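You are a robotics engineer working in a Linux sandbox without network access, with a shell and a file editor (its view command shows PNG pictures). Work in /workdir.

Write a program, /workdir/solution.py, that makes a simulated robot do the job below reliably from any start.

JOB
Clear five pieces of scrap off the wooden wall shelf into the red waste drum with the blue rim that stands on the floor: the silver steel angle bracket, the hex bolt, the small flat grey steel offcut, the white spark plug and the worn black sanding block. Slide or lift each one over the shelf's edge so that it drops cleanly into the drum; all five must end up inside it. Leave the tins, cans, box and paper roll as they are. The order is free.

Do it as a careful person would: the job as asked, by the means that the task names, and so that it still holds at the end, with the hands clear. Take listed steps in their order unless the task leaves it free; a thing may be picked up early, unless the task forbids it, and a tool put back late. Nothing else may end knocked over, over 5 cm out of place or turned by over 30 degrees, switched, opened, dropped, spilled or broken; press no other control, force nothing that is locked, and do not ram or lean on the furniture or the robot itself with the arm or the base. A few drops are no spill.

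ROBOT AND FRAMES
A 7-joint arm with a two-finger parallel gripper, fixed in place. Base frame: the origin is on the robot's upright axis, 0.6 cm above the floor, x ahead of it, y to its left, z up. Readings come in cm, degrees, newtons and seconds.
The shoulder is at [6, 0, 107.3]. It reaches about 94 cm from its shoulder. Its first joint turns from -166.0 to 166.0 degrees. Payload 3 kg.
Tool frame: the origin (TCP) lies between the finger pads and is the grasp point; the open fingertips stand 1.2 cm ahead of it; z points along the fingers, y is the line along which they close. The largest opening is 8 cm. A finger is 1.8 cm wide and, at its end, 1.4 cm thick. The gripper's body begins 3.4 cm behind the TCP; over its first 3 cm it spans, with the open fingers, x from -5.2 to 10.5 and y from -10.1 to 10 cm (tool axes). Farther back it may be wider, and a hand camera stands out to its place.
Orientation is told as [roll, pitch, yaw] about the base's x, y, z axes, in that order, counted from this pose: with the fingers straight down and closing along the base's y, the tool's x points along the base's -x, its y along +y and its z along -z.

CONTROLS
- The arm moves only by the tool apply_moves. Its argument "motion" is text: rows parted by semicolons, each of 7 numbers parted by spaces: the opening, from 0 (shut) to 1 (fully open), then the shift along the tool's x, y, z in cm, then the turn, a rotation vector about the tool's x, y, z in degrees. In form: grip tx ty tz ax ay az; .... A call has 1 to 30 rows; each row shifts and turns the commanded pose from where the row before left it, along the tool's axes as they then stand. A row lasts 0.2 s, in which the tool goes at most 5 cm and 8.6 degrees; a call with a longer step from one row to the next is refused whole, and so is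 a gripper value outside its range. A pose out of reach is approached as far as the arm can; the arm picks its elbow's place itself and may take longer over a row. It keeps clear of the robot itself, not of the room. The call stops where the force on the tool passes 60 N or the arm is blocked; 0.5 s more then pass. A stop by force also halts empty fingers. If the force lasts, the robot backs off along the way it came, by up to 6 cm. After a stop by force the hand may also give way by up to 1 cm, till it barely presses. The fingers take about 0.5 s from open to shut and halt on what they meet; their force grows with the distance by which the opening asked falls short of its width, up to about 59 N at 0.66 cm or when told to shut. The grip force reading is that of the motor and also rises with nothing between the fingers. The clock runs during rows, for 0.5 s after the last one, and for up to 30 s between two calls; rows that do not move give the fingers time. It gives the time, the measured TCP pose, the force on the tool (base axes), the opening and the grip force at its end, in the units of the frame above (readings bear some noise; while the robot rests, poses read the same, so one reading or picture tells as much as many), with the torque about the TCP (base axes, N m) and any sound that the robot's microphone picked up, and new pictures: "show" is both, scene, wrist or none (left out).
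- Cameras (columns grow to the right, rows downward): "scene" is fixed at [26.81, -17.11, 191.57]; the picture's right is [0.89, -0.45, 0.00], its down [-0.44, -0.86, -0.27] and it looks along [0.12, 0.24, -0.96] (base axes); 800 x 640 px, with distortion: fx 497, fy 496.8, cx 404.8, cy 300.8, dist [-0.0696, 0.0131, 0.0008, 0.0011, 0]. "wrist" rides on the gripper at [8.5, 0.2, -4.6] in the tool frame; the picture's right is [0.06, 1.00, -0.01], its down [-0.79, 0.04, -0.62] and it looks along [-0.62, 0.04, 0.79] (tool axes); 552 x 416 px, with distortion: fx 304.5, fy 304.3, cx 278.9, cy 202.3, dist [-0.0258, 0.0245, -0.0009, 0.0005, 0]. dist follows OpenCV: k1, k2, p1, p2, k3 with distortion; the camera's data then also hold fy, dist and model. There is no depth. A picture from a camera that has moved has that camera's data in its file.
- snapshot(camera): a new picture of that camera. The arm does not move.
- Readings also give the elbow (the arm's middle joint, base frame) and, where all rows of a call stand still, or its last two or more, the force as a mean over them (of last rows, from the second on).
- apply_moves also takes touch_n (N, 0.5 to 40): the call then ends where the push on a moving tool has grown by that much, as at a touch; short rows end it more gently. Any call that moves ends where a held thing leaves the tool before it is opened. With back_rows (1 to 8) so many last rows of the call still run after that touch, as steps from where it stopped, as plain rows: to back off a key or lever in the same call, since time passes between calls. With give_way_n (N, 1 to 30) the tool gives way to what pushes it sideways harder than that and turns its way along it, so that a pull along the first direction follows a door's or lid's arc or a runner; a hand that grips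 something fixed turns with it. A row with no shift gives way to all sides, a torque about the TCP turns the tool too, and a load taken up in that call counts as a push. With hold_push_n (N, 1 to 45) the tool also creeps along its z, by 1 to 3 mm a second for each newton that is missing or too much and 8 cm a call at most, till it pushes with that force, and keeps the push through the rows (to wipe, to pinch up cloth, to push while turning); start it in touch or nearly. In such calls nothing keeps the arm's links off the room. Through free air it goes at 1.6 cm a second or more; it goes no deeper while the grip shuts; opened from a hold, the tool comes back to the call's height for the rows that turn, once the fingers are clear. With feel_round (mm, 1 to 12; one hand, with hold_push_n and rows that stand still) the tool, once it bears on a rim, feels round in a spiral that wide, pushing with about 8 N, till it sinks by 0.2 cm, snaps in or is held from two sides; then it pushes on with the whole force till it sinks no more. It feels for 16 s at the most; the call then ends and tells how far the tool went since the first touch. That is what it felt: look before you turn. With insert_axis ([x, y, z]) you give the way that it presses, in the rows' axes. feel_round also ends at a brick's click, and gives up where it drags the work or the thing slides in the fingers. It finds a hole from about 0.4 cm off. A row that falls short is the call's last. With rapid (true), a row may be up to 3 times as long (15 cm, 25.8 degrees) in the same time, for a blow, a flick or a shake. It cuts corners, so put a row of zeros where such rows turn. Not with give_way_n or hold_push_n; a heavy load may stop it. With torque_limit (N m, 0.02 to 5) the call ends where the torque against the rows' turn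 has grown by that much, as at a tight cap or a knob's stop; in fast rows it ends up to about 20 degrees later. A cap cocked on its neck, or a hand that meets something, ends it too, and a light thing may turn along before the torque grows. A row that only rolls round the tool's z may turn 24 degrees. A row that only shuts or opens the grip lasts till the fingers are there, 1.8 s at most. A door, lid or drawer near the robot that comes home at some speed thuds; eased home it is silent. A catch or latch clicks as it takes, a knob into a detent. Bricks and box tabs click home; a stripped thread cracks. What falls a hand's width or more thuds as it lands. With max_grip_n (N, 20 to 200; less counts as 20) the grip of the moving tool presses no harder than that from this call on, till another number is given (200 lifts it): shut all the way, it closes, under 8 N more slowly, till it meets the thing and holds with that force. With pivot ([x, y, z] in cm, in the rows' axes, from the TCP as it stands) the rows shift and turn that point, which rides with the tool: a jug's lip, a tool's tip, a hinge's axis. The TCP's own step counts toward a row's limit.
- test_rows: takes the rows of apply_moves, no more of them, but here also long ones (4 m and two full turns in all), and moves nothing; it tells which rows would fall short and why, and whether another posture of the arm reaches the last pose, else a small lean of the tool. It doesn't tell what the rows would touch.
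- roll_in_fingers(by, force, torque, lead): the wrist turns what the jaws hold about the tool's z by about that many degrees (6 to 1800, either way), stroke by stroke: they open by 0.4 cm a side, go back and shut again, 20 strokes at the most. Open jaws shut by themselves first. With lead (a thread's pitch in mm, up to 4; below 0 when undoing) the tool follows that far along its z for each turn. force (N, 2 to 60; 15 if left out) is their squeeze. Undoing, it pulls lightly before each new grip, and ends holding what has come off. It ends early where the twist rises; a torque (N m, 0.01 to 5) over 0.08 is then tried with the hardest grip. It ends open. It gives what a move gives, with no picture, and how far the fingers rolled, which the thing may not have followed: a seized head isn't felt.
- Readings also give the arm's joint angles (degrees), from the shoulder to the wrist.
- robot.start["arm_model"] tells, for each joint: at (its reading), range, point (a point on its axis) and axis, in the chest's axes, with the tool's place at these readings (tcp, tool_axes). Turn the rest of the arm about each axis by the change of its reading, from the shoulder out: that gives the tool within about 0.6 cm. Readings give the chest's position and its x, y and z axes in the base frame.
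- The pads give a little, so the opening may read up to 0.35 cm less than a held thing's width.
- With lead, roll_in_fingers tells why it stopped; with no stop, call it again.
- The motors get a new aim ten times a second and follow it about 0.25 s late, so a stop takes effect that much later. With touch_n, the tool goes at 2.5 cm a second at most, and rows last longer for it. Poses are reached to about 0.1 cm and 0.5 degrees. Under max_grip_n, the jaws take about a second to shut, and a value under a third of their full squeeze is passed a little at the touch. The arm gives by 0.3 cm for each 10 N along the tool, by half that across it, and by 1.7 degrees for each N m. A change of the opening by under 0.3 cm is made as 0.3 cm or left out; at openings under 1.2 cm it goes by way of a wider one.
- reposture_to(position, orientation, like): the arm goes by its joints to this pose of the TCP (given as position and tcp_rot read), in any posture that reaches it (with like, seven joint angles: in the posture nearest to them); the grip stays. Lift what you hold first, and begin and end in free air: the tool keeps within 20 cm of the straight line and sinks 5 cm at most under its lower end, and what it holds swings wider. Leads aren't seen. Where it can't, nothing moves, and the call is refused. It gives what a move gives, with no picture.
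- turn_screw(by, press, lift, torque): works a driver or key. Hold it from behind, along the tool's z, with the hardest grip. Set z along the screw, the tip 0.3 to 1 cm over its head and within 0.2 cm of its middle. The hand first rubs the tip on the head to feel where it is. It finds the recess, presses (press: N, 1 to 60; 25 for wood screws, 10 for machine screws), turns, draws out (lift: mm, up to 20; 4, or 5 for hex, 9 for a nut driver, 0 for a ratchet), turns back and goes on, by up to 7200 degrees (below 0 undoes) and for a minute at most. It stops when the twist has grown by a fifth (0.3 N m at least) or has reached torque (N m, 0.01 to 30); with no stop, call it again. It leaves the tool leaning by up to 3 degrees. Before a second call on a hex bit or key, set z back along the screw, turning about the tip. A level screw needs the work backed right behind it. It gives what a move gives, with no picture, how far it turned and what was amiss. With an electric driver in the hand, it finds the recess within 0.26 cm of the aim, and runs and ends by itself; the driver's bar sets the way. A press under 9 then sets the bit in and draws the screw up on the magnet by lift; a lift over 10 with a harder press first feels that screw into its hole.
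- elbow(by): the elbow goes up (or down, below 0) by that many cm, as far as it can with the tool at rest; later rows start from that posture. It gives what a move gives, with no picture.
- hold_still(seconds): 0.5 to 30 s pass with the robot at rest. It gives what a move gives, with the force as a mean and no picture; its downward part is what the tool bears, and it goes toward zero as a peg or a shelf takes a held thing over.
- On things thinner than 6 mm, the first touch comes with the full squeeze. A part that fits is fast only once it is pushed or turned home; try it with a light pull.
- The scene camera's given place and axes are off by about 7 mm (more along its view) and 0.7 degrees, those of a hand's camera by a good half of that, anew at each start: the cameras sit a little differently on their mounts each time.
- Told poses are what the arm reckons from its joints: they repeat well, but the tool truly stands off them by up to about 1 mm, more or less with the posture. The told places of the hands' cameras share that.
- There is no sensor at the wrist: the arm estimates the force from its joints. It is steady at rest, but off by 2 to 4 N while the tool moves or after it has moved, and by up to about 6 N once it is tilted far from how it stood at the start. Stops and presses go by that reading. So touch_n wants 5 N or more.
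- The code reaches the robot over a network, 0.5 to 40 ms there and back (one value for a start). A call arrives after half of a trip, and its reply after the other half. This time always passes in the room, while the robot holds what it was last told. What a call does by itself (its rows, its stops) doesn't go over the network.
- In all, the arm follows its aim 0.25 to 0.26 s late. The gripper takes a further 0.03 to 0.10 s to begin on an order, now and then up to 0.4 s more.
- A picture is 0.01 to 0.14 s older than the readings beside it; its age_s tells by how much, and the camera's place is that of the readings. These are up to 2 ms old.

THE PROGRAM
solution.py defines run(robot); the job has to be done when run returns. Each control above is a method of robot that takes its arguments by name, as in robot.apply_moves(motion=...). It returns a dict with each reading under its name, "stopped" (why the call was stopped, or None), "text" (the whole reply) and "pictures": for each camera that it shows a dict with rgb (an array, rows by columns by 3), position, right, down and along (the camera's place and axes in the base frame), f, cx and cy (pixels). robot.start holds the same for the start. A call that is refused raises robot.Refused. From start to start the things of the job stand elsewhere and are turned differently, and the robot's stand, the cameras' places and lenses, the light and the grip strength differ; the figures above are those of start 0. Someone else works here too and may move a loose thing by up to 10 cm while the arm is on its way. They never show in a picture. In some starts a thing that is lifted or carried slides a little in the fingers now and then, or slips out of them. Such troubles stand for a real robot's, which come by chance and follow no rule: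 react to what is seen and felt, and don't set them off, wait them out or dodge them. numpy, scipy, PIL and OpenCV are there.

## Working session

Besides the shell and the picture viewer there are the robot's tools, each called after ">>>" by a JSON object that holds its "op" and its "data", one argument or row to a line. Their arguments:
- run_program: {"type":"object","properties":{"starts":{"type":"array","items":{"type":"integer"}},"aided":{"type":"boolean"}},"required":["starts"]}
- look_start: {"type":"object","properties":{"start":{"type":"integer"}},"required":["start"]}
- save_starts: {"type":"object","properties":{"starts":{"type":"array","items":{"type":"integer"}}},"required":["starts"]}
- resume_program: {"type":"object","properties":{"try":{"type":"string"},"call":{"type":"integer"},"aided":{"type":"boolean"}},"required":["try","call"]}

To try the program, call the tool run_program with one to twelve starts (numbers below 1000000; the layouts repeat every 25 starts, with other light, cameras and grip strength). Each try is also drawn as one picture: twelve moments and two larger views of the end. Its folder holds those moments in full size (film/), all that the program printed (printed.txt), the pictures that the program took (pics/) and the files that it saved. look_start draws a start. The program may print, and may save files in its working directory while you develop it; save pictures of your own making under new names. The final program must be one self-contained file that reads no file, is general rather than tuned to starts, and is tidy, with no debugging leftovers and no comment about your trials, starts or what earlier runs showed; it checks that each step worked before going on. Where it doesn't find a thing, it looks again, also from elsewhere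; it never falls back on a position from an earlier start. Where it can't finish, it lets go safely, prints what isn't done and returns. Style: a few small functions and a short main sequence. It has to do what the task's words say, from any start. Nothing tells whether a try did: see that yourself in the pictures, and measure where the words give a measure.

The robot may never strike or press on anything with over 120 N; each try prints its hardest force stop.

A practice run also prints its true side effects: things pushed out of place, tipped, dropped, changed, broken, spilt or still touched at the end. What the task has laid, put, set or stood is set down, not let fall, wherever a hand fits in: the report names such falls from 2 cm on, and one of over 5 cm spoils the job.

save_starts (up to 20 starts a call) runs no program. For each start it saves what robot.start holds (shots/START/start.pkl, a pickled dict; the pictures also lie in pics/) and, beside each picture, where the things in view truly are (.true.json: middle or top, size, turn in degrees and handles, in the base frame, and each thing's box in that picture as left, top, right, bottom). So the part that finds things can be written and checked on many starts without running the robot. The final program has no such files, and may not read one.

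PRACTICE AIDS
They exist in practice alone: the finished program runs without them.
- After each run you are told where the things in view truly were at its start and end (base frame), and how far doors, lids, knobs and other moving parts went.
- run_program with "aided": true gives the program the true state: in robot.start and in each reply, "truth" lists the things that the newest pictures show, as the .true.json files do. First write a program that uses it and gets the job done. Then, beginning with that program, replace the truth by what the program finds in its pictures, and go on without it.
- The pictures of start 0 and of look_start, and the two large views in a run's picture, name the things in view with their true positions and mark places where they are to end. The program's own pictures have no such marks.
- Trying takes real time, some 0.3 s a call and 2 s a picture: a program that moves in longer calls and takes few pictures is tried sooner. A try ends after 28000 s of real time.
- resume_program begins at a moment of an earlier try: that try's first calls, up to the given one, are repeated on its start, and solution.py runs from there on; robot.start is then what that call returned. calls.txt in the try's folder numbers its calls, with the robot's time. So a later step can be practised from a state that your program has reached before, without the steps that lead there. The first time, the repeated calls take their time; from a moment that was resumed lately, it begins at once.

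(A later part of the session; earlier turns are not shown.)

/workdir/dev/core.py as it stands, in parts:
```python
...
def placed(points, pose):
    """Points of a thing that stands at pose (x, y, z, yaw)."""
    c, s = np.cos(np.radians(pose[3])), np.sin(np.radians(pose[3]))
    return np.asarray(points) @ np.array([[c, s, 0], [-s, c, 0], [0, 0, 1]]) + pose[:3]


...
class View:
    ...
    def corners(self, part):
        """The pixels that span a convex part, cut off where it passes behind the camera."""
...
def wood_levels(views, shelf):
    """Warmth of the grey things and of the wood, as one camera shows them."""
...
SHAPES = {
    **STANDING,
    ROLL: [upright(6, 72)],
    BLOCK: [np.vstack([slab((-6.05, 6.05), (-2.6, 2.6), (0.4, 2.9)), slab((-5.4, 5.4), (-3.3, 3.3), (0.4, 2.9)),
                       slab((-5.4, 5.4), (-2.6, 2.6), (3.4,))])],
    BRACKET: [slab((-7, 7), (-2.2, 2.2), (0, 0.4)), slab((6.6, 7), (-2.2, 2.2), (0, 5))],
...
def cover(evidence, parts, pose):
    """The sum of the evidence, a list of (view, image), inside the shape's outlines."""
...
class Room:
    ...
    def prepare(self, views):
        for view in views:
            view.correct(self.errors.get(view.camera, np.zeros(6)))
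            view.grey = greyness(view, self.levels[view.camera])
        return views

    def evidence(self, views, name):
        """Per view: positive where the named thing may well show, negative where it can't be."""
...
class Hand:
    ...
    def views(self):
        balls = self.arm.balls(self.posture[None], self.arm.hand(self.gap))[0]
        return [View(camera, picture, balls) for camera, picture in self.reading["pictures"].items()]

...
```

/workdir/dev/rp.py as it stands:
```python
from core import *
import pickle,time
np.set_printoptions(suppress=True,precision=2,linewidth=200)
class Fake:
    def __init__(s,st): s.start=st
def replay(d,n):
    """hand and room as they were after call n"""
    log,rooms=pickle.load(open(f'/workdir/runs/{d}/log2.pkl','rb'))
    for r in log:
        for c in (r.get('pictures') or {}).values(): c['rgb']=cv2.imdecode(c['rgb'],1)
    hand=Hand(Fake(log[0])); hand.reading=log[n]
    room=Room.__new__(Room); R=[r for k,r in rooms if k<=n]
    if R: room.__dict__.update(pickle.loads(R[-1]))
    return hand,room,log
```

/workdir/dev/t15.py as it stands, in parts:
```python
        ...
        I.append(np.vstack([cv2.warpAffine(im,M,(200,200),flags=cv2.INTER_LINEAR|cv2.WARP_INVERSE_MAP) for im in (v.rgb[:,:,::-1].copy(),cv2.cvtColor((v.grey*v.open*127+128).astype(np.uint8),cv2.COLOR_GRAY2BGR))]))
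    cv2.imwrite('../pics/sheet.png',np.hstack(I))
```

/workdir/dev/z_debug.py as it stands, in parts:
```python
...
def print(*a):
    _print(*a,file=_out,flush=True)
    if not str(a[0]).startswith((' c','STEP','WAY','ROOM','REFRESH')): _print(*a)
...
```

>>> {"op": "run_program", "data": {
  "starts": [13,2,4,7,11,15,16,17],
  "aided": true
}}

```text
start 13: the program ran to its end; ended at 421 s after 175 calls; force stops 0; side effects: none; picture: runs/025_start13/film.png
truly, at the start (base frame, cm): steel bracket middle [90.9, 0.7, 95.2], turned 84.0 degrees; waste drum middle [40.9, -18.8, 31.1], turned -68.0 degrees; hex bolt middle [71.1, 15.8, 93.6], turned -38.0 degrees; steel offcut middle [89.5, 19.4, 92.9], turned -110.0 degrees; spark plug middle [55.3, 30.1, 93.5], turned -48.0 degrees; sanding block middle [34.2, 60.7, 94.4], turned -147.0 degrees; seam sealer tin middle [57.3, 44.5, 99.7], turned -63.0 degrees; abrasive discs box middle [71.1, 33.4, 106.2], turned -107.0 degrees; zinc spray can middle [51.9, 60.6, 102.7], turned -71.0 degrees; combination spanner middle [61.0, 63.4, 128.7], turned 42.0 degrees; cavity wax can middle [74.9, 46.0, 102.7], turned -13.0 degrees; combination spanner middle [57.3, 67.5, 129.2], turned -137.0 degrees
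truly, at the end (base frame, cm): steel bracket middle [29.4, -13.5, 3.8], turned 60.0 degrees; waste drum middle [40.9, -18.8, 31.1], turned -68.0 degrees; abrasive discs box middle [71.1, 33.4, 106.2], turned -107.0 degrees; seam sealer tin middle [57.3, 44.5, 99.7], turned -63.0 degrees; primer can middle [81.4, 24.3, 102.7], turned 8.0 degrees; combination spanner middle [61.0, 63.4, 128.7], turned 42.0 degrees; masking tape roll middle [80.4, 39.8, 152.8], turned -48.0 degrees; masking tape roll middle [69.3, 52.3, 153.1], turned -48.0 degrees; cavity wax can middle [74.9, 46.0, 102.7], turned -13.0 degrees
! failed c112 slide drag steel offcut
! failed c125 slide drag steel offcut
! failed c141 slide drag steel offcut

start 2: the program ran to its end; ended at 762 s after 429 calls; force stops 0; side effects: none; picture: runs/025_start2/film.png
truly, at the start (base frame, cm): steel bracket middle [63.2, 18.7, 93.8], turned -9.0 degrees; waste drum middle [38.5, -22.7, 30.5], turned -71.0 degrees; hex bolt middle [56.5, 28.8, 92.1], turned -57.0 degrees; steel offcut middle [69.9, 28.2, 91.4], turned -12.0 degrees; spark plug middle [38.6, 38.9, 92.1], turned -42.0 degrees; sanding block middle [8.6, 69.1, 93.0], turned -138.0 degrees; seam sealer tin middle [40.0, 54.0, 98.3], turned -19.0 degrees; cavity wax can middle [51.8, 51.9, 101.3], turned -23.0 degrees; abrasive discs box middle [60.4, 47.2, 104.8], turned -31.0 degrees; primer can middle [66.3, 35.8, 101.3], turned 6.0 degrees
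truly, at the end (base frame, cm): steel bracket middle [39.7, -23.0, 2.6], turned -65.0 degrees; waste drum middle [38.5, -22.7, 30.5], turned -71.0 degrees; hex bolt middle [37.0, -29.4, 1.0], turned 107.0 degrees; steel offcut middle [69.9, 28.2, 91.4], turned -12.0 degrees; spark plug middle [30.2, -29.3, 0.9], turned -32.0 degrees; sanding block middle [34.9, -21.7, 2.2], turned 105.0 degrees; seam sealer tin middle [40.0, 54.0, 98.3], turned -19.0 degrees; cavity wax can middle [51.8, 51.9, 101.3], turned -23.0 degrees; abrasive discs box middle [60.4, 47.2, 104.8], turned -31.0 degrees; combination spanner middle [40.6, 72.4, 127.3], turned 49.0 degrees; primer can middle [66.3, 35.8, 101.3], turned 6.0 degrees; masking tape roll middle [62.6, 51.2, 151.3], turned -42.0 degrees; masking tape roll middle [50.2, 62.3, 151.6], turned -42.0 degrees; combination spanner middle [36.5, 76.0, 127.8], turned -130.0 degrees
! seek ended c53 {'angle bracket': (108.7, 5.3), 'sanding block': (34.4, 6.4), 'steel offcut': (107.3, 17.0), 'hex bolt': (96.9, 8.5)} missing []
! seek ended c63 {'angle bracket': (108.7, 5.3), 'sanding block': (34.4, 6.4), 'steel offcut': (107.3, 17.0), 'hex bolt': (96.9, 8.5)} missing []
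! seek ended c73 {'angle bracket': (108.7, 5.3), 'sanding block': (34.4, 6.4), 'steel offcut': (107.3, 17.0), 'hex bolt': (96.9, 8.5)} missing []
! seek ended c83 {'angle bracket': (108.7, 5.3), 'sanding block': (34.4, 6.4), 'steel offcut': (107.3, 17.0), 'hex bolt': (96.9, 8.4)} missing []
! seek ended c157 {'steel offcut': (107.3, 17.0)} missing []
! seek ended c171 {'steel offcut': (107.3, 17.0)} missing []
! seek ended c202 {'steel offcut': (107.3, 16.9)} missing []
! seek ended c262 {'steel offcut': (107.3, 17.0)} missing []
! seek ended c334 {'steel offcut': (107.3, 17.0)} missing []
! seek ended c348 {'steel offcut': (107.3, 16.9)} missing []
! seek ended c405 {'steel offcut': (107.3, 17.0)} missing []
! seek ended c420 {'steel offcut': (107.3, 17.0)} missing []
Not done: not known to be in the drum: steel offcut

start 4: the program ran to its end; ended at 341 s after 144 calls; force stops 0; side effects: none; picture: runs/025_start4/film.png
truly, at the start (base frame, cm): steel bracket middle [76.2, 22.2, 94.2], turned -125.0 degrees; waste drum middle [47.2, -2.3, 30.0], turned 27.0 degrees; hex bolt middle [57.7, 22.0, 92.5], turned -61.0 degrees; steel offcut middle [58.1, 29.4, 91.8], turned -6.0 degrees; spark plug middle [45.9, 39.4, 92.5], turned -45.0 degrees; sanding block middle [12.8, 64.3, 93.4], turned -115.0 degrees
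truly, at the end (base frame, cm): waste drum middle [47.2, -2.3, 30.0], turned 27.0 degrees; sanding block middle [42.1, -1.5, 2.2], turned 129.0 degrees; abrasive discs box middle [60.7, 42.4, 105.2], turned -34.0 degrees; cavity wax can middle [50.8, 49.0, 101.7], turned -4.0 degrees; seam sealer tin middle [35.3, 51.1, 98.7], turned -2.0 degrees; primer can middle [68.9, 31.6, 101.7], turned -66.0 degrees; combination spanner middle [43.6, 66.8, 127.7], turned 46.0 degrees; masking tape roll middle [64.5, 44.6, 151.7], turned -45.0 degrees; masking tape roll middle [52.6, 56.3, 152.0], turned -45.0 degrees; zinc spray can middle [40.8, 61.7, 101.7], turned -44.0 degrees

start 7: the program ran to its end; ended at 330 s after 148 calls; force stops 0; side effects: none; picture: runs/025_start7/film.png
truly, at the start (base frame, cm): steel bracket middle [66.5, -48.8, 94.4], turned 50.0 degrees; waste drum middle [40.2, -49.8, 27.7], turned 13.0 degrees; hex bolt middle [59.6, -22.4, 92.7], turned -87.0 degrees; steel offcut middle [70.5, -32.6, 92.0], turned -48.0 degrees; spark plug middle [63.9, -1.1, 92.7], turned -82.0 degrees; sanding block middle [48.6, 44.5, 93.6], turned -75.0 degrees; seam sealer tin middle [58.6, 11.9, 98.9], turned -83.0 degrees; abrasive discs box middle [77.3, -12.1, 105.4], turned -87.0 degrees; primer can middle [75.3, -22.0, 101.9], turned -26.0 degrees; cavity wax can middle [79.7, -0.1, 101.9], turned -96.0 degrees
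truly, at the end (base frame, cm): steel bracket middle [31.7, -48.0, 5.2], turned 133.0 degrees; waste drum middle [40.1, -49.8, 27.7], turned 13.0 degrees; hex bolt middle [47.6, -51.0, 1.5], turned -167.0 degrees; steel offcut middle [38.3, -53.5, 4.2], turned -139.0 degrees; spark plug middle [41.7, -49.2, 4.9], turned 170.0 degrees; sanding block middle [39.9, -50.8, 2.4], turned -131.0 degrees; seam sealer tin middle [58.6, 11.9, 98.9], turned -83.0 degrees; abrasive discs box middle [77.3, -12.1, 105.4], turned -87.0 degrees; combination spanner middle [79.2, 21.8, 127.9], turned 7.0 degrees; masking tape roll middle [81.6, -8.6, 151.9], turned -83.0 degrees; primer can middle [75.3, -22.0, 101.9], turned -26.0 degrees; cavity wax can middle [79.7, -0.1, 101.9], turned -96.0 degrees; masking tape roll middle [79.7, 7.9, 152.2], turned -83.0 degrees; zinc spray can middle [66.1, 25.2, 101.9], turned -80.0 degrees
! c33 stopped in row 4: the held thing left the tool; the commanded pose is now the measured one
! failed c36 discard take hex bolt
! seek ended c42 {'angle bracket': (124.8, 9.4), 'sanding block': (29.9, 2.4), 'spark plug': (77.0, 12.6), 'steel offcut': (109.1, 15.3), 'hex bolt': (97.7, 5.5)} missing []

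start 11: the program ran to its end; ended at 303 s after 128 calls; force stops 0; side effects: none; picture: runs/025_start11/film.png
truly, at the start (base frame, cm): steel bracket middle [76.6, 0.6, 93.9], turned -30.0 degrees; waste drum middle [39.2, -29.2, 26.3], turned 151.0 degrees; hex bolt middle [57.2, 22.1, 92.3], turned -62.0 degrees; steel offcut middle [59.0, 15.1, 91.5], turned -83.0 degrees; spark plug middle [40.5, 32.9, 92.2], turned -43.0 degrees; sanding block middle [20.3, 62.0, 93.1], turned 30.0 degrees; seam sealer tin middle [41.0, 46.4, 98.4], turned -2.0 degrees; abrasive discs box middle [57.3, 37.8, 104.9], turned -43.0 degrees; combination spanner middle [43.1, 66.5, 127.4], turned 47.0 degrees; cavity wax can middle [55.0, 53.0, 101.4], turned -28.0 degrees; zinc spray can middle [37.5, 65.6, 101.4], turned 7.0 degrees; combination spanner middle [39.1, 70.3, 127.9], turned -131.0 degrees; combination spanner middle [35.1, 74.1, 128.4], turned -135.0 degrees; primer can middle [68.9, 31.0, 101.4], turned -59.0 degrees; combination spanner middle [31.1, 77.8, 128.8], turned 138.0 degrees
truly, at the end (base frame, cm): steel bracket middle [43.9, -28.1, 2.6], turned -70.0 degrees; waste drum middle [39.2, -29.2, 26.3], turned 151.0 degrees; hex bolt middle [31.9, -34.0, 1.0], turned -22.0 degrees; spark plug middle [38.3, -35.1, 0.9], turned -77.0 degrees; sanding block middle [38.1, -24.4, 2.2], turned -118.0 degrees; abrasive discs box middle [57.3, 37.8, 104.9], turned -43.0 degrees; seam sealer tin middle [41.0, 46.4, 98.4], turned -2.0 degrees; combination spanner middle [43.1, 66.5, 127.4], turned 47.0 degrees; primer can middle [68.9, 31.0, 101.4], turned -59.0 degrees; cavity wax can middle [55.0, 53.0, 101.4], turned -28.0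 degrees
! c60 stopped in row 22: the held thing left the tool; the commanded pose is now the measured on

start 15: the program ran to its end; ended at 259 s after 106 calls; force stops 0; side effects: none; picture: runs/025_start15/film.png
truly, at the start (base frame, cm): steel bracket middle [94.0, 6.0, 94.9], turned -174.0 degrees; waste drum middle [42.4, -24.0, 27.3], turned -145.0 degrees; hex bolt middle [77.4, 3.0, 93.3], turned -35.0 degrees; steel offcut middle [73.6, 12.8, 92.6], turned 104.0 degrees; spark plug middle [58.7, 14.9, 93.2], turned -43.0 degrees; sanding block middle [37.6, 43.6, 94.1], turned -140.0 degrees
truly, at the end (base frame, cm): steel bracket middle [94.0, 6.0, 94.9], turned -174.0 degrees; waste drum middle [42.4, -24.0, 27.3], turned -145.0 degrees; sanding block middle [40.1, -24.9, 2.9], turned 125.0 degrees; abrasive discs box middle [77.2, 23.9, 105.9], turned -79.0 degrees; seam sealer tin middle [52.6, 30.9, 99.4], turned 11.0 degrees; combination spanner middle [60.7, 48.5, 128.4], turned 49.0 degrees; masking tape roll middle [82.6, 27.3, 152.5], turned -42.0 degrees; masking tape roll middle [70.2, 38.4, 152.8], turned -42.0 degrees; cavity wax can middle [71.7, 35.1, 102.4], turned 4.0 degrees; primer can middle [87.4, 14.9, 102.4], turned -47.0 degrees; zinc spray can middle [57.4, 42.6, 102.4], turned -88.0 degrees; combination spanner middle [56.6, 52.2, 128.9], turned -130.0 degrees
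Not done: not known to be in the drum: angle bracket

start 16: the program ran to its end; ended at 793 s after 387 calls; force stops 0; side effects: none; picture: runs/025_start16/film.png
truly, at the start (base frame, cm): steel bracket middle [82.2, 10.8, 95.3], turned 96.0 degrees; waste drum middle [44.5, 10.4, 32.0], turned 45.0 degrees; hex bolt middle [66.6, 23.9, 93.7], turned -55.0 degrees; steel offcut middle [62.9, 20.7, 93.0], turned 100.0 degrees; spark plug middle [56.2, 41.5, 93.6], turned -46.0 degrees; sanding block middle [30.1, 70.7, 94.5], turned 150.0 degrees
truly, at the end (base frame, cm): steel bracket middle [34.8, 3.0, 4.2], turned 141.0 degrees; waste drum middle [44.4, 10.4, 32.0], turned 45.0 degrees; hex bolt middle [56.3, 1.0, 2.5], turned 32.0 degrees; spark plug middle [45.2, 0.3, 2.5], turned 51.0 degrees; sanding block middle [45.8, 11.5, 3.4], turned -17.0 degrees; abrasive discs box middle [73.0, 43.6, 106.3], turned -45.0 degrees; seam sealer tin middle [51.4, 53.9, 99.8], turned -96.0 degrees; cavity wax can middle [65.9, 52.4, 102.8], turned -5.0 degrees; combination spanner middle [54.5, 69.1, 128.8], turned 45.0 degrees; masking tape roll middle [74.9, 46.3, 152.9], turned -46.0 degrees; masking tape roll middle [63.3, 58.3, 153.2], turned -46.0 degrees; combination spanner middle [50.7, 73.1, 129.3], turned -134.0 degrees
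! seek ended c54 {'steel offcut': (96.6, 2.8), 'spark plug': (77.1, 12.7), 'hex bolt': (96.9, 7.6), 'angle bracket': (117.2, 9.8)} missing []
! failed c86 discard take steel offcut
! seek ended c90 {'spark plug': (77.1, 12.7), 'angle bracket': (117.2, 9.8), 'steel offcut': (103.3, 7.0)} missing []
! seek ended c139 {'spark plug': (77.1, 12.7), 'steel offcut': (103.2, 7.0), 'angle bracket': (117.2, 9.8)} missing []
! failed c173 discard take angle bracket
! seek ended c178 {'spark plug': (77.1, 12.7), 'steel offcut': (112.2, 13.6), 'angle bracket': (117.3, 9.8)} missing []
! seek ended c210 {'steel offcut': (114.0, 12.2), 'angle bracket': (117.3, 9.8)} missing []
! seek ended c222 {'steel offcut': (114.0, 12.2), 'angle bracket': (117.3, 9.8)} missing []
! seek ended c233 {'steel offcut': (114.0, 12.2), 'angle bracket': (117.2, 9.8)} missing []
! seek ended c244 {'steel offcut': (114.0, 12.2), 'angle bracket': (117.3, 9.9)} missing []
! seek ended c256 {'steel offcut': (114.0, 12.2), 'angle bracket': (117.3, 9.8)} missing []
! seek ended c267 {'steel offcut': (114.0, 12.2), 'angle bracket': (117.3, 9.8)} missing []
! seek ended c279 {'steel offcut': (114.0, 12.2), 'angle bracket': (117.3, 9.8)} missing []
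! seek ended c290 {'steel offcut': (114.0, 12.2), 'angle bracket': (117.2, 9.9)} missing []
! seek ended c302 {'steel offcut': (114.0, 12.2), 'angle bracket': (117.2, 9.8)} missing []

start 17: the program ran to its end; ended at 694 s after 447 calls; force stops 0; side effects: none; picture: runs/025_start17/film.png
truly, at the start (base frame, cm): steel bracket middle [56.7, -61.9, 94.9], turned 108.0 degrees; waste drum middle [32.5, -45.1, 28.2], turned 107.0 degrees; hex bolt middle [56.6, -38.4, 93.3], turned -80.0 degrees; steel offcut middle [49.7, -50.2, 92.6], turned -103.0 degrees; spark plug middle [63.5, -18.2, 93.2], turned -96.0 degrees; sanding block middle [76.9, 17.4, 94.1], turned 98.0 degrees; seam sealer tin middle [64.4, -8.9, 99.4], turned -91.0 degrees; zinc spray can middle [71.7, 3.0, 102.4], turned -62.0 degrees
truly, at the end (base frame, cm): steel bracket middle [56.7, -61.9, 94.9], turned 108.0 degrees; waste drum middle [32.5, -45.1, 28.2], turned 107.0 degrees; hex bolt middle [56.6, -38.4, 93.3], turned -80.0 degrees; steel offcut middle [55.5, -48.9, 92.6], turned -106.0 degrees; spark plug middle [63.5, -18.2, 93.2], turned -96.0 degrees; sanding block middle [76.9, 17.4, 94.1], turned 98.0 degrees; abrasive discs box middle [69.7, -27.9, 105.9], turned -78.0 degrees; seam sealer tin middle [64.4, -8.9, 99.4], turned -91.0 degrees; cavity wax can middle [76.4, -16.1, 102.4], turned -145.0 degrees; primer can middle [71.5, -38.9, 102.4], turned -108.0 degrees; combination spanner middle [83.7, 0.6, 128.4], turned -6.0 degrees; masking tape roll middle [79.0, -29.6, 152.5], turned -97.0 degrees; zinc spray can middle [71.7, 3.0, 102.4], turned -62.0 degrees; masking tape roll middle [81.0, -13.0, 152.8], turned -97.0 degrees
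123.0, 11.5), 'spark plug': (77.1, 12.7), 'hex bolt': (98.1, 7.9), 'steel offcut': (108.6, 8.1)} missing []
! seek ended c273 {'sanding block': (40.2, 21.5), 'angle bracket': (123.0, 11.5), 'spark plug': (77.1, 12.7), 'hex bolt': (98.1, 7.9), 'steel offcut': (108.6, 8.1)} missing []
! seek ended c285 {'sanding block': (40.2, 21.5), 'angle bracket': (123.0, 11.5), 'spark plug': (77.1, 12.7), 'hex bolt': (98.1, 7.9), 'steel offcut': (108.6, 8.1)} missing []
! seek ended c299 {'sanding block': (40.2, 21.5), 'angle bracket': (123.0, 11.5), 'spark plug': (77.1, 12.7), 'hex bolt': (98.1, 7.9), 'steel offcut': (108.7, 8.1)} missing []
! seek ended c311 {'sanding block': (40.2, 21.5), 'angle bracket': (123.0, 11.5), 'spark plug': (77.1, 12.7), 'hex bolt': (98.1, 7.9), 'steel offcut': (108.6, 8.1)} missing []
! seek ended c323 {'sanding block': (40.2, 21.5), 'angle bracket': (123.0, 11.5), 'spark plug': (77.1, 12.7), 'hex bolt': (98.1, 7.9), 'steel offcut': (108.6, 8.1)} missing []
! seek ended c337 {'sanding block': (40.2, 21.5), 'angle bracket': (123.0, 11.5), 'spark plug': (77.1, 12.7), 'hex bolt': (98.1, 7.9), 'steel offcut': (108.6, 8.1)} missing []
! seek ended c356 {'sanding block': (40.2, 21.5), 'angle bracket': (123.0, 11.5), 'spark plug': (77.1, 12.7), 'hex bolt': (98.1, 7.9), 'steel offcut': (108.6, 8.1)} missing []
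! seek ended c368 {'sanding block': (40.2, 21.5), 'angle bracket': (123.0, 11.5), 'spark plug': (77.1, 12.7), 'hex bolt': (98.1, 7.9), 'steel offcut': (108.6, 8.1)} missing []
! seek ended c381 {'sanding block': (40.2, 21.5), 'angle bracket': (123.0, 11.5), 'spark plug': (77.1, 12.7), 'hex bolt': (98.1, 7.9), 'steel offcut': (108.7, 8.1)} missing []
! seek ended c400 {'sanding block': (40.2, 21.5), 'angle bracket': (123.0, 11.5), 'spark plug': (77.1, 12.7), 'hex bolt': (98.1, 7.9), 'steel offcut': (108.6, 8.1)} missing []
! seek ended c413 {'sanding block': (40.2, 21.5), 'angle bracket': (123.0, 11.5), 'spark plug': (77.1, 12.7), 'hex bolt': (98.1, 7.9), 'steel offcut': (108.6, 8.1)} missing []
! seek ended c425 {'sanding block': (40.2, 21.5), 'angle bracket': (123.0, 11.5), 'spark plug': (77.1, 12.7), 'hex bolt': (98.1, 7.9), 'steel offcut': (108.6, 8.1)} missing []
! seek ended c437 {'sanding block': (40.2, 21.5), 'angle bracket': (123.0, 11.5), 'spark plug': (77.1, 12.7), 'hex bolt': (98.1, 7.9), 'steel offcut': (108.6, 8.1)} missing []
Not done: not known to be in the drum: sanding block, angle bracket, spark plug, hex bolt, steel offcut
```

```bash
cd /workdir; for s in 2 16 17; do echo == $s; grep -B1 -E "^REFRESH.*gone" runs/025_start$s/debug.txt | grep -v '^--' | cut -c1-130 | sed 's/ t[0-9.]* rows.*//' | paste - - | head -8; done
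```

```text
== 2
 c48	REFRESH t0.3 ['angle bracket d=[-0.06 -0.06 -0.11] agree 1.00 err [ 0.03 -0.09]', 'spark plug gone', 'hex bolt gone']
 c58	REFRESH t0.3 ['angle bracket d=[0.05 0.01 0.03] agree 1.00 err [ 0.08 -0.08]', 'hex bolt gone']
 c68	REFRESH t0.3 ['angle bracket d=[-0.06  0.01  0.02] agree 1.00 err [ 0.02 -0.07]', 'hex bolt gone']
 c78	REFRESH t0.3 ['angle bracket d=[ 0.04  0.01 -0.03] agree 1.00 err [ 0.06 -0.06]', 'hex bolt gone']
 c106	REFRESH t0.2 ['angle bracket gone', 'hex bolt d=[  1.35   0.03 -31.51] agree 0.78 err [ 0.22 -0.21]']
 c129	REFRESH t0.2 ['sanding block gone', 'hex bolt d=[-0.3   0.19 -2.77] agree 0.86 err [-0.08 -0.02]']
 c148	REFRESH t0.1 ['steel offcut d=[ -14.53   -5.95 -136.9 ] agree 0.99 err [-14.42  -5.92]', 'hex bolt gone']
 c152	REFRESH t0.1 ['steel offcut gone']
== 16
 c50	REFRESH t0.3 ['angle bracket gone', 'steel offcut d=[-0.16  0.11 -0.57] agree 0.99 err [0.09 0.06]', 'sanding block gone']
 c78	REFRESH t0.2 ['steel offcut d=[ 0.09 -0.06 -0.54] agree 0.99 err [ 0.19 -0.  ]', 'hex bolt gone']
 c90	REFRESH t0.0 ['steel offcut gone']
 c135	REFRESH t0.1 ['angle bracket gone']
 c178	REFRESH t0.0 ['angle bracket gone']
 c203	REFRESH t0.3 ['angle bracket d=[-17.64   6.61  94.36] agree 1.00 err [-17.51   6.55]', 'spark plug gone']
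 c206	REFRESH t0.3 ['angle bracket gone', 'steel offcut d=[  0.27  -2.28 -22.77] agree 0.80 err [11.34 -4.14]']
 c218	REFRESH t0.2 ['angle bracket gone']
== 17
 c33	REFRESH t0.1 ['steel offcut gone']
 c47	REFRESH t0.1 ['steel offcut gone']
 c61	REFRESH t0.1 ['steel offcut gone']
 c74	REFRESH t0.1 ['steel offcut gone']
 c98	REFRESH t0.1 ['steel offcut gone']
 c111	REFRESH t0.1 ['steel offcut gone']
 c124	REFRESH t0.1 ['steel offcut gone']
 c137	REFRESH t0.2 ['steel offcut gone']
```

```bash
cd /workdir/dev; cat > ev.py <<'E'
# RUN:N:name -> picture, evidence for wrist and scene
from rp import *
import sys
rows=[]
for a in sys.argv[1:]:
    d,n,name=a.split(':'); n=int(n); name=[k for k in SHAPES if k.endswith(name)][0]
    hand,room,log=replay(d,n-1); hand.reading=log[n]; views=room.prepare(hand.views()); I=[]
    for v,e in room.evidence(views,name):
        if v.camera!='wrist': print('scene',cover([(v,e)],SHAPES[name],room.things[name])); continue
        print(a,cover([(v,e)],SHAPES[name],room.things[name]),room.levels['wrist'],wood_levels([v],room.shelf),list(room.pieces))
        for im in (v.rgb[:,:,::-1].copy(),cv2.cvtColor((v.grey*127+128).astype(np.uint8),cv2.COLOR_GRAY2BGR),cv2.cvtColor((e*127+128).astype(np.uint8),cv2.COLOR_GRAY2BGR)):
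            for part in SHAPES[name]: cv2.polylines(im,[cv2.convexHull((v.corners(placed(part,room.things[name]))*16).astype(np.int32))],True,(0,255,0),1,cv2.LINE_AA,4)
            I.append(im)
    rows.append(np.hstack(I))
cv2.imwrite('../pics/sheet.png',cv2.resize(np.vstack(rows),None,fx=.7,fy=.7,interpolation=cv2.INTER_AREA))
E
python ev.py 025_start2:48:bolt 025_start2:148:offcut 025_start16:218:bracket 025_start17:47:offcut
```

```text
scene 0.0
025_start2:48:bolt -177.1905059814453 (np.float32(0.05889503), np.float32(0.7480793)) (np.float32(0.083079554), np.float32(0.75102174)) ['angle bracket', 'sanding block', 'spark plug', 'steel offcut', 'hex bolt']
scene 0.0
025_start2:148:offcut 1389.665283203125 (np.float32(0.05889503), np.float32(0.7480793)) (np.float32(0.51633286), np.float32(0.74249536)) ['steel offcut', 'hex bolt']
scene 0.0
025_start16:218:bracket -4199.552734375 (np.float32(0.17789894), np.float32(0.9349942)) (np.float32(0.2503664), np.float32(0.93119)) ['steel offcut', 'angle bracket']
scene 0.0
025_start17:47:offcut -1181.11328125 (np.float32(0.19388622), np.float32(0.8157449)) (np.float32(0.7085688), np.float32(0.8270054)) ['sanding block', 'angle bracket', 'spark plug', 'hex bolt', 'steel offcut']
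```

View /workdir/pics/sheet.png

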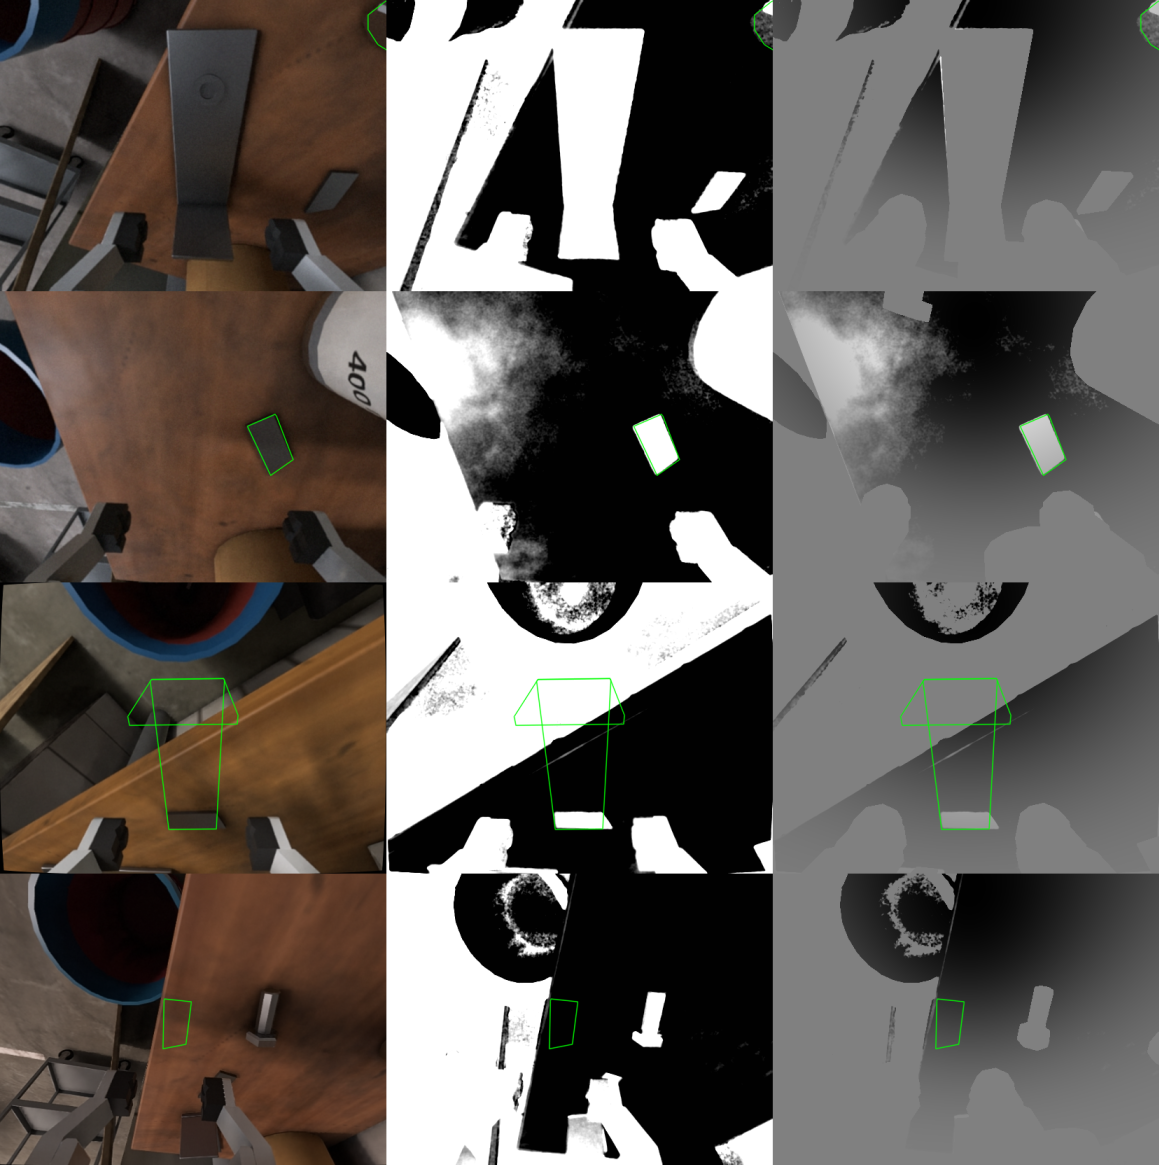

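```bash
cd /workdir; awk '/^ROOM/,/ c62 /' runs/025_start17/debug.txt | grep -v -E "reposture|^WAY" | cut -c1-220;  echo; awk '/ c78 /,/ c234 /' runs/025_start16/debug.txt | grep -v -E "reposture|^WAY" | grep -E "^[^ ]|show|rows3  .*gap|stopped" | cut -c1-170 | sed 's/F \[[^]]*\]//'
```

```text
ROOM t61 [ 60.36  59.98  92.45 -96.72] drum (array([107.66, -15.17, -35.13]), np.float64(18.5)) {'box': (86.1, 19.6), 'big tin': (67.8, 12.4), 'small tin': (22.3, 10.1), 'can 1': (55.2, 17.8), 'can 2': (96.8, 22.5), 'can
STEP t0.2 take steel offcut cost 0.0 at [-0.3 -0.   1.2] z [0. 0.] cam 174 gap 3.8 spare 6.0 
 c26 t70.4 rows3  [110.19   2.56   6.7 ] F [0.1, -1.9, 2.7] gap 3.8 0.0  
 c27 t71.3 rows2 {'show': 'both'} [110.19   2.56   6.7 ] F [0.1, -2.2, 2.5] gap 3.8 0.1  
REFRESH t0.2 ['steel offcut d=[ 5.79  1.2  -2.49] agree 0.98 err [0.16 0.02]']
STEP t0.2 take steel offcut cost 0.0 at [-0.3 -0.   1.2] z [0. 0.] cam 172 gap 3.8 spare 5.8 
 c29 t75.5 rows3  [108.36   8.15   6.69] F [0.9, -0.7, 0.8] gap 3.8 0.0  
 c30 t76.5 rows2 {'show': 'both'} [108.37   8.14   6.7 ] F [1.0, -0.5, 1.0] gap 3.8 0.1  
REFRESH t0.2 ['steel offcut d=[-5.45  7.76 16.89] agree 0.99 err [-5.28  7.79]']
STEP t0.2 take steel offcut cost 0.0 at [-0.3  0.   1.2] z [0. 0.] cam -171 gap 3.8 spare 6.0 
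 c32 t79.7 rows3  [101.32   1.7    6.71] F [-0.4, -1.5, 0.0] gap 3.8 0.0  
 c33 t80.6 rows2 {'show': 'both'} [101.32   1.7    6.72] F [-0.4, -1.4, 0.2] gap 3.8 0.1  
REFRESH t0.1 ['steel offcut gone']
 c35 t84.7 rows2 {'show': 'wrist'} [112.54  -3.54  29.59] F [1.2, -0.9, 1.9] gap 3.8 0.1  
 c38 t88.1 rows2 {'show': 'wrist'} [96.75  7.27 36.21] F [-0.6, -1.7, 0.6] gap 3.8 0.1  
REFRESH t0.1 []
! seek ended c38 {'sanding block': (40.2, 21.5), 'angle bracket': (123.0, 11.5), 'spark plug': (77.1, 12.7), 'hex bolt': (98.1, 7.9), 'steel offcut': (108.6, 8.1)} missing []
STEP t0.2 take steel offcut cost 0.0 at [-0.3  0.   1.2] z [0. 0.] cam 172 gap 3.8 spare 5.9 
 c42 t93.8 rows3  [108.33   8.2    6.74] F [-1.4, -1.7, 2.3] gap 3.8 0.1  
 c43 t94.7 rows2 {'show': 'both'} [108.31   8.19   6.72] F [-1.4, -1.6, 2.2] gap 3.8 0.1  
REFRESH t0.2 ['steel offcut d=[-5.42  7.83 16.95] agree 1.00 err [-5.22  7.87]']
STEP t0.2 take steel offcut cost 0.0 at [-0.3 -0.   1.2] z [0. 0.] cam -171 gap 3.8 spare 6.0 
 c46 t98.7 rows3  [101.17   1.77   6.67] F [0.5, -0.7, 3.0] gap 3.8 0.1  
 c47 t99.6 rows2 {'show': 'both'} [101.18   1.78   6.67] F [0.6, -0.7, 3.2] gap 3.8 0.0  
REFRESH t0.1 ['steel offcut gone']
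 c49 t103.8 rows2 {'show': 'wrist'} [112.45  -3.55  29.54] F [0.2, -0.2, 2.2] gap 3.8 0.0  
 c52 t107.2 rows2 {'show': 'wrist'} [96.7   7.32 36.15] F [0.1, -1.8, 1.3] gap 3.8 0.0  
REFRESH t0.1 []
! seek ended c52 {'sanding block': (40.2, 21.5), 'angle bracket': (123.0, 11.5), 'spark plug': (77.1, 12.7), 'hex bolt': (98.1, 7.9), 'steel offcut': (108.6, 8.1)} missing []
STEP t0.2 take steel offcut cost 0.0 at [-0.3  0.   1.2] z [0. 0.] cam 172 gap 3.8 spare 5.8 
 c56 t113.1 rows3  [108.31   8.08   6.7 ] F [-1.5, -0.4, 0.7] gap 3.8 0.1  
 c57 t114.1 rows2 {'show': 'both'} [108.31   8.08   6.7 ] F [-1.3, -0.3, 0.7] gap 3.8 0.0  
REFRESH t0.2 ['steel offcut d=[-5.41  7.82 17.58] agree 0.99 err [-5.24  7.87]']
STEP t0.2 take steel offcut cost 0.0 at [-0.3  0.   1.2] z [0. 0.] cam -171 gap 3.8 spare 6.0 
 c60 t118.0 rows3  [101.21   1.74   6.7 ] F [0.3, 0.3, 0.4] gap 3.8 0.1  
 c61 t118.9 rows2 {'show': 'both'} [101.21   1.74   6.7 ] F [0.3, 0.2, 0.3] gap 3.8 0.0  
REFRESH t0.1 ['steel offcut gone']

 c78 t187.8 rows2 {'show': 'both'} [96.86  2.68  6.69]  gap 3.77 0.0  
REFRESH t0.2 ['steel offcut d=[ 0.09 -0.06 -0.54] agree 0.99 err [ 0.19 -0.  ]', 'hex bolt gone']
STEP t0.1 take steel offcut cost 0.0 at [-0.3 -0.   1.2] z [0. 0.] cam -34 gap 3.8 spare 6.0 
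 c82 t196.1 rows12 {'touch_n': 6} [97.06  2.69  1.19]  gap 3.77 0.1 stopped in row 11: TOUCH 
 c83 t197.4 rows3  [97.05  2.68  1.2 ]  gap 0.0 29.9  
 c84 t198.8 rows3  [97.05  2.68  1.2 ]  gap 3.8 0.1  
! failed c86 discard take steel offcut
 c88 t204.9 rows2 {'show': 'wrist'} [114.32  -2.53  30.28]  gap 3.8 0.0  
 c90 t207.5 rows2 {'show': 'wrist'} [97.49  9.31 36.53]  gap 3.8 0.1  
REFRESH t0.0 ['steel offcut gone']
! seek ended c90 {'spark plug': (77.1, 12.7), 'angle bracket': (117.2, 9.8), 'steel offcut': (103.3, 7.0)} missing []
STEP t0.1 take steel offcut cost 0.0 at [-0.3  0.   1.2] z [0. 0.] cam 147 gap 3.8 spare 5.5 
 c94 t214.2 rows3  [103.53   6.83   6.73]  gap 3.8 0.1  
 c95 t215.1 rows2 {'show': 'both'} [103.53   6.83   6.73]  gap 3.8 0.1  
REFRESH t0.2 ['steel offcut d=[ -3.82   1.68 260.21] agree 0.94 err [-3.68  1.68]']
STEP t0.1 take steel offcut cost 0.0 at [-0.3 -0.   1.2] z [0. 0.] cam -133 gap 3.8 spare 6.0 
 c97 t219.3 rows3  [99.24  5.26  6.75]  gap 3.8 0.0  
 c98 t220.2 rows2 {'show': 'both'} [99.24  5.26  6.76]  gap 3.8 0.1  
REFRESH t0.2 ['steel offcut d=[  3.92  -2.16 -78.75] agree 0.83 err [ 0.24 -0.48]']
STEP t0.1 take steel offcut cost 0.0 at [-0.3  0.   1.2] z [0. 0.] cam 148 gap 3.8 spare 5.5 
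 c100 t224.4 rows3  [103.44   6.94   6.75]  gap 3.8 0.1  
 c101 t225.3 rows2 {'show': 'both'} [103.44   6.94   6.75]  gap 3.8 0.0  
REFRESH t0.2 ['steel offcut d=[ -5.27   1.62 -70.82] agree 0.93 err [-5.03  1.14]']
STEP t0.1 take steel offcut cost 0.0 at [-0.3  0.   1.2] z [0. 0.] cam 77 gap 3.8 spare 6.0 
 c104 t235.1 rows3  [98.9   4.38  6.74]  gap 3.8 0.1  
 c105 t236.0 rows2 {'show': 'both'} [98.9   4.38  6.74]  gap 3.8 0.0  
REFRESH t0.2 ['steel offcut d=[   5.02   -0.89 -110.16] agree 0.99 err [-0.01  0.25]']
STEP t0.1 take steel offcut cost 0.0 at [-0.3  0.   1.2] z [0. 0.] cam 147 gap 3.8 spare 5.3 
 c108 t245.9 rows3  [103.22   6.94   6.72]  gap 3.8 0.0  
 c109 t246.8 rows2 {'show': 'both'} [103.22   6.94   6.72]  gap 3.8 0.0  
REFRESH t0.2 ['steel offcut d=[ -3.77   1.55 -98.32] agree 0.95 err [-3.78  1.79]']
STEP t0.1 take steel offcut cost 0.0 at [-0.3 -0.   1.2] z [0. 0.] cam -131 gap 3.8 spare 6.0 
 c111 t251.0 rows3  [99.07  5.17  6.7 ]  gap 3.8 0.0  
 c112 t251.9 rows2 {'show': 'both'} [99.07  5.17  6.71]  gap 3.8 0.1  
REFRESH t0.2 ['steel offcut d=[  4.01  -2.23 -81.55] agree 0.84 err [ 0.23 -0.44]']
STEP t0.1 take steel offcut cost 0.0 at [-0.3 -0.   1.2] z [0. 0.] cam 147 gap 3.8 spare 5.4 
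 c114 t256.1 rows3  [103.35   6.96   6.68]  gap 3.8 0.0  
 c115 t257.0 rows2 {'show': 'both'} [103.35   6.96   6.68]  gap 3.8 0.0  
REFRESH t0.2 ['steel offcut d=[ -4.63   1.92 109.99] agree 0.95 err [-4.4   1.49]']
STEP t0.1 take steel offcut cost 0.0 at [-0.3 -0.   1.2] z [0. 0.] cam 77 gap 3.8 spare 6.0 
 c118 t266.9 rows3  [98.99  4.48  6.68]  gap 3.8 0.0  
 c119 t267.8 rows2 {'show': 'both'} [98.99  4.48  6.68]  gap 3.8 0.1  
REFRESH t0.2 ['steel offcut d=[ 4.4  -1.18 70.32] agree 0.99 err [-0.01  0.31]']
STEP t0.1 take steel offcut cost 0.0 at [-0.3  0.   1.2] z [0. 0.] cam 148 gap 3.8 spare 5.3 
 c122 t277.7 rows3  [103.16   6.96   6.72]  gap 3.8 0.1  
 c123 t278.6 rows2 {'show': 'both'} [103.16   6.96   6.72]  gap 3.8 0.1  
REFRESH t0.2 ['steel offcut d=[ -4.98   0.94 112.24] agree 0.94 err [-4.99  1.25]']
STEP t0.1 take steel offcut cost 0.0 at [-0.3  0.   1.2] z [0. 0.] cam 80 gap 3.8 spare 6.0 
 c126 t288.5 rows3  [98.86  4.51  6.73]  gap 3.8 0.0  
 c127 t289.4 rows2 {'show': 'both'} [98.86  4.51  6.73]  gap 3.8 0.0  
REFRESH t0.2 ['steel offcut d=[   4.99   -0.89 -111.21] agree 0.99 err [0.01 0.36]']
STEP t0.1 take steel offcut cost 0.0 at [-0.3  0.   1.2] z [0. 0.] cam 149 gap 3.8 spare 5.3 
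 c130 t299.3 rows3  [103.14   6.99   6.68]  gap 3.8 0.1  
 c131 t300.2 rows2 {'show': 'both'} [103.14   6.99   6.68]  gap 3.8 0.0  
REFRESH t0.4 ['angle bracket d=[-16.2    4.98  -4.35] agree 0.94 err [-16.07   4.98]', 'steel offcut d=[ 0.05 -0.3  -1.9 ] agree 0.99 err [0.06 0.06]']
STEP t0.1 take angle bracket cost 0.5 at [6.8 0.  3.8] z [0. 0.] cam -132 gap 2.2 spare 5.5 
 c134 t305.5 rows3  [97.34  6.2   9.31]  gap 2.2 0.0  
 c135 t306.4 rows2 {'show': 'both'} [97.34  6.2   9.31]  gap 2.2 0.1  
REFRESH t0.1 ['angle bracket gone']
 c137 t309.9 rows2 {'show': 'wrist'} [114.37  -2.53  30.27]  gap 2.2 0.0  
 c139 t312.6 rows2 {'show': 'wrist'} [97.48  9.33 36.6 ]  gap 2.2 0.0  
REFRESH t0.0 []
! seek ended c139 {'spark plug': (77.1, 12.7), 'steel offcut': (103.2, 7.0), 'angle bracket': (117.2, 9.8)} missing []
STEP t0.1 take steel offcut cost 0.0 at [-0.3  0.   1.2] z [0. 0.] cam 147 gap 3.8 spare 5.5 
 c143 t319.8 rows3  [103.48   6.86   6.66]  gap 3.8 0.1  
 c144 t320.7 rows2 {'show': 'both'} [103.47   6.87   6.66]  gap 3.8 0.2  
REFRESH t0.2 ['steel offcut d=[ -3.76   1.64 260.17] agree 0.95 err [-3.7  1.7]']
STEP t0.1 take steel offcut cost 0.0 at [-0.3 -0.   1.2] z [0. 0.] cam -133 gap 3.8 spare 6.0 
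 c146 t324.9 rows3  [99.19  5.25  6.69]  gap 3.8 0.1  
 c147 t325.8 rows2 {'show': 'both'} [99.19  5.25  6.69]  gap 3.8 0.0  
REFRESH t0.2 ['steel offcut d=[  3.96  -2.16 -78.91] agree 0.84 err [ 0.26 -0.46]']
STEP t0.1 take steel offcut cost 0.0 at [-0.3 -0.   1.2] z [0. 0.] cam 148 gap 3.8 spare 5.5 
 c149 t329.9 rows3  [103.39   6.98   6.73]  gap 3.8 0.1  
 c150 t330.9 rows2 {'show': 'both'} [103.39   6.98   6.73]  gap 3.8 0.1  
REFRESH t0.2 ['steel offcut d=[ -5.26   1.54 -73.23] agree 0.94 err [-5.    1.07]']
STEP t0.1 take steel offcut cost 0.0 at [-0.3 -0.   1.2] z [0. 0.] cam 75 gap 3.8 spare 6.0 
 c153 t340.6 rows3  [99.05  4.33  6.7 ]  gap 3.8 0.0  
 c154 t341.6 rows2 {'show': 'both'} [99.05  4.33  6.7 ]  gap 3.8 0.0  
REFRESH t0.2 ['steel offcut d=[   4.99   -0.82 -106.7 ] agree 0.99 err [-0.01  0.25]']
STEP t0.1 take steel offcut cost 0.0 at [-0.3  0.   1.2] z [0. 0.] cam 148 gap 3.8 spare 5.4 
 c157 t351.3 rows3  [103.26   6.93   6.65]  gap 3.8 0.0  
 c158 t352.2 rows2 {'show': 'both'} [103.26   6.93   6.65]  gap 3.8 0.0  
REFRESH t0.3 ['angle bracket d=[-17.81   8.37  81.84] agree 0.90 err [-17.67   8.37]', 'steel offcut d=[ -5.09   0.87 110.41] agree 0.88 err [-5.1   1.12]']
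STEP t0.1 take angle bracket cost 0.6 at [ 6.8 -0.   3.9] z [-0.08  0.09] cam 134 gap 2.2 spare 6.0 
 c161 t356.5 rows3  [94.43 -2.38  9.39]  gap 2.2 0.0  
 c162 t357.4 rows2 {'show': 'both'} [94.43 -2.38  9.38]  gap 2.2 0.1  
REFRESH t0.2 ['angle bracket d=[ 17.39 -10.43  88.45] agree 0.85 err [-0.28 -2.07]']
STEP t0.1 take angle bracket cost 0.8 at [6.8 0.  3.9] z [0.09 0.08] cam -137 gap 2.2 spare 3.0 
 c165 t363.2 rows3  [121.98   2.13   9.43]  gap 2.2 0.1  
 c166 t364.1 rows2 {'show': 'both'} [121.98   2.13   9.42]  gap 2.2 0.1  
REFRESH t0.3 ['angle bracket d=[0.53 2.13 9.3 ] agree 0.77 err [0.25 0.06]', 'steel offcut d=[ 16.17  -2.98 -33.72] agree -0.12 err [11.06 -1.86]']
STEP t0.1 take angle bracket cost 1.0 at [6.8 0.  3.9] z [0.08 0.1 ] cam -128 gap 2.2 spare 2.3 
 c170 t372.8 rows3  [122.65   5.83   3.84]  gap 0.0 30.0  
 c171 t374.1 rows3  [122.65   5.83   3.84]  gap 2.2 0.0  
 c173 t376.9 rows3  [121.17   3.86   9.41]  gap 2.2 0.0  
! failed c173 discard take angle bracket
 c175 t380.4 rows2 {'show': 'wrist'} [95.5  -9.12 26.81]  gap 2.2 0.0  
 c178 t385.7 rows2 {'show': 'wrist'} [97.44  9.33 36.57]  gap 2.2 0.0  
REFRESH t0.0 ['angle bracket gone']
! seek ended c178 {'spark plug': (77.1, 12.7), 'steel offcut': (112.2, 13.6), 'angle bracket': (117.3, 9.8)} missing []
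STEP t0.1 take spark plug cost 1.5 at [ 1.  -0.   1.4] z [-0.09  0.23] cam -69 gap 4.1 spare 2.4 
 c182 t392.5 rows3  [77.93  9.7   6.91]  gap 4.09 0.1  
 c183 t393.4 rows2 {'show': 'both'} [77.93  9.7   6.91]  gap 4.09 0.1  
REFRESH t0.3 ['spark plug d=[-0.12 -0.05 -0.52] agree 0.87 err [0.28 0.22]']
STEP t0.1 take spark plug cost 1.5 at [ 1.  -0.   1.4] z [-0.08  0.23] cam -70 gap 4.1 spare 2.5 
 c187 t402.1 rows11 {'touch_n': 6} [77.11 11.68  1.42]  gap 4.09 0.0 stopped in row 9: TOUCH 
 c188 t403.4 rows3  [77.1  11.68  1.42]  gap 1.74 39.2  
 c194 t411.9 rows2 {'show': 'both'} [ 95.78 -11.42 -12.05]  gap 1.74 39.0  
REFRESH drum None
 c196 t430.3 rows3  [ 92.98 -20.02 -51.21]  gap 8.0 0.0  [('heard', 'thud')]
 c198 t434.9 rows3  [ 95.95 -11.21 -12.11]  gap 4.18 0.0  
STEP t0.1 take angle bracket cost 1.7 at [ 6.8 -0.   4.1] z [0.29 0.37] cam -128 gap 2.2 spare 2.0 
 c202 t441.3 rows3  [109.04  10.32   9.6 ]  gap 2.2 0.0  
 c203 t442.2 rows2 {'show': 'both'} [109.04  10.32   9.6 ]  gap 2.2 0.1  
REFRESH t0.3 ['angle bracket d=[-17.64   6.61  94.36] agree 1.00 err [-17.51   6.55]', 'spark plug gone']
STEP t0.1 take angle bracket cost 0.6 at [1.  0.  1.2] z [0. 0.] cam -123 gap 6.2 spare 6.0 
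 c205 t445.5 rows3  [99.7   0.78  6.75]  gap 6.18 0.1  
 c206 t446.4 rows2 {'show': 'both'} [99.7   0.78  6.75]  gap 6.18 0.0  
REFRESH t0.3 ['angle bracket gone', 'steel offcut d=[  0.27  -2.28 -22.77] agree 0.80 err [11.34 -4.14]']
 c208 t450.5 rows2 {'show': 'wrist'} [114.33  -2.59  30.31]  gap 6.18 0.0  
 c210 t453.1 rows2 {'show': 'wrist'} [97.47  9.31 36.6 ]  gap 6.18 0.0  
REFRESH t0.0 []
! seek ended c210 {'steel offcut': (114.0, 12.2), 'angle bracket': (117.3, 9.8)} missing []
STEP t0.1 take angle bracket cost 1.7 at [ 6.8 -0.   4.1] z [0.29 0.37] cam -128 gap 2.2 spare 2.0 
 c214 t459.7 rows3  [109.04  10.35   9.64]  gap 2.2 0.1  
 c215 t460.6 rows2 {'show': 'both'} [109.04  10.35   9.64]  gap 2.2 0.1  
REFRESH t0.2 ['angle bracket d=[-17.63   6.56  94.49] agree 0.99 err [-17.47   6.53]']
STEP t0.1 take angle bracket cost 0.6 at [1.  0.  1.2] z [0. 0.] cam -123 gap 6.2 spare 6.0 
 c217 t463.8 rows3  [99.74  0.87  6.75]  gap 6.18 0.1  
 c218 t464.7 rows2 {'show': 'both'} [99.74  0.87  6.75]  gap 6.18 0.1  
REFRESH t0.2 ['angle bracket gone']
 c220 t468.7 rows2 {'show': 'wrist'} [114.37  -2.59  30.31]  gap 6.18 0.0  
 c222 t471.4 rows2 {'show': 'wrist'} [97.42  9.3  36.6 ]  gap 6.18 0.0  
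REFRESH t0.0 []
! seek ended c222 {'steel offcut': (114.0, 12.2), 'angle bracket': (117.3, 9.8)} missing []
STEP t0.1 take angle bracket cost 1.7 at [ 6.8 -0.   4.1] z [0.29 0.37] cam -128 gap 2.2 spare 2.0 
 c225 t477.3 rows3  [109.07  10.32   9.62]  gap 2.2 0.1  
 c226 t478.2 rows2 {'show': 'both'} [109.07  10.32   9.61]  gap 2.2 0.1  
REFRESH t0.3 ['angle bracket d=[-17.63   6.65  94.43] agree 1.00 err [-17.5    6.57]']
STEP t0.1 take angle bracket cost 0.6 at [1.  0.  1.2] z [0. 0.] cam -123 gap 6.2 spare 6.0 
 c228 t481.5 rows3  [99.7   0.81  6.73]  gap 6.18 0.1  
 c229 t482.4 rows2 {'show': 'both'} [99.7   0.81  6.73]  gap 6.18 0.0  
REFRESH t0.1 ['angle bracket gone']
 c231 t486.3 rows2 {'show': 'wrist'} [114.28  -2.55  30.3 ]  gap 6.18 0.1  
 c233 t488.9 rows2 {'show': 'wrist'} [97.45  9.36 36.55]  gap 6.18 0.0  
REFRESH t0.0 []
! seek ended c233 {'steel offcut': (114.0, 12.2), 'angle bracket': (117.2, 9.8)} missing []
STEP t0.1 take angle bracket cost 1.7 at [ 6.8 -0.   4.1] z [0.29 0.37] cam -128 gap 2.2 spare 2.0 
```

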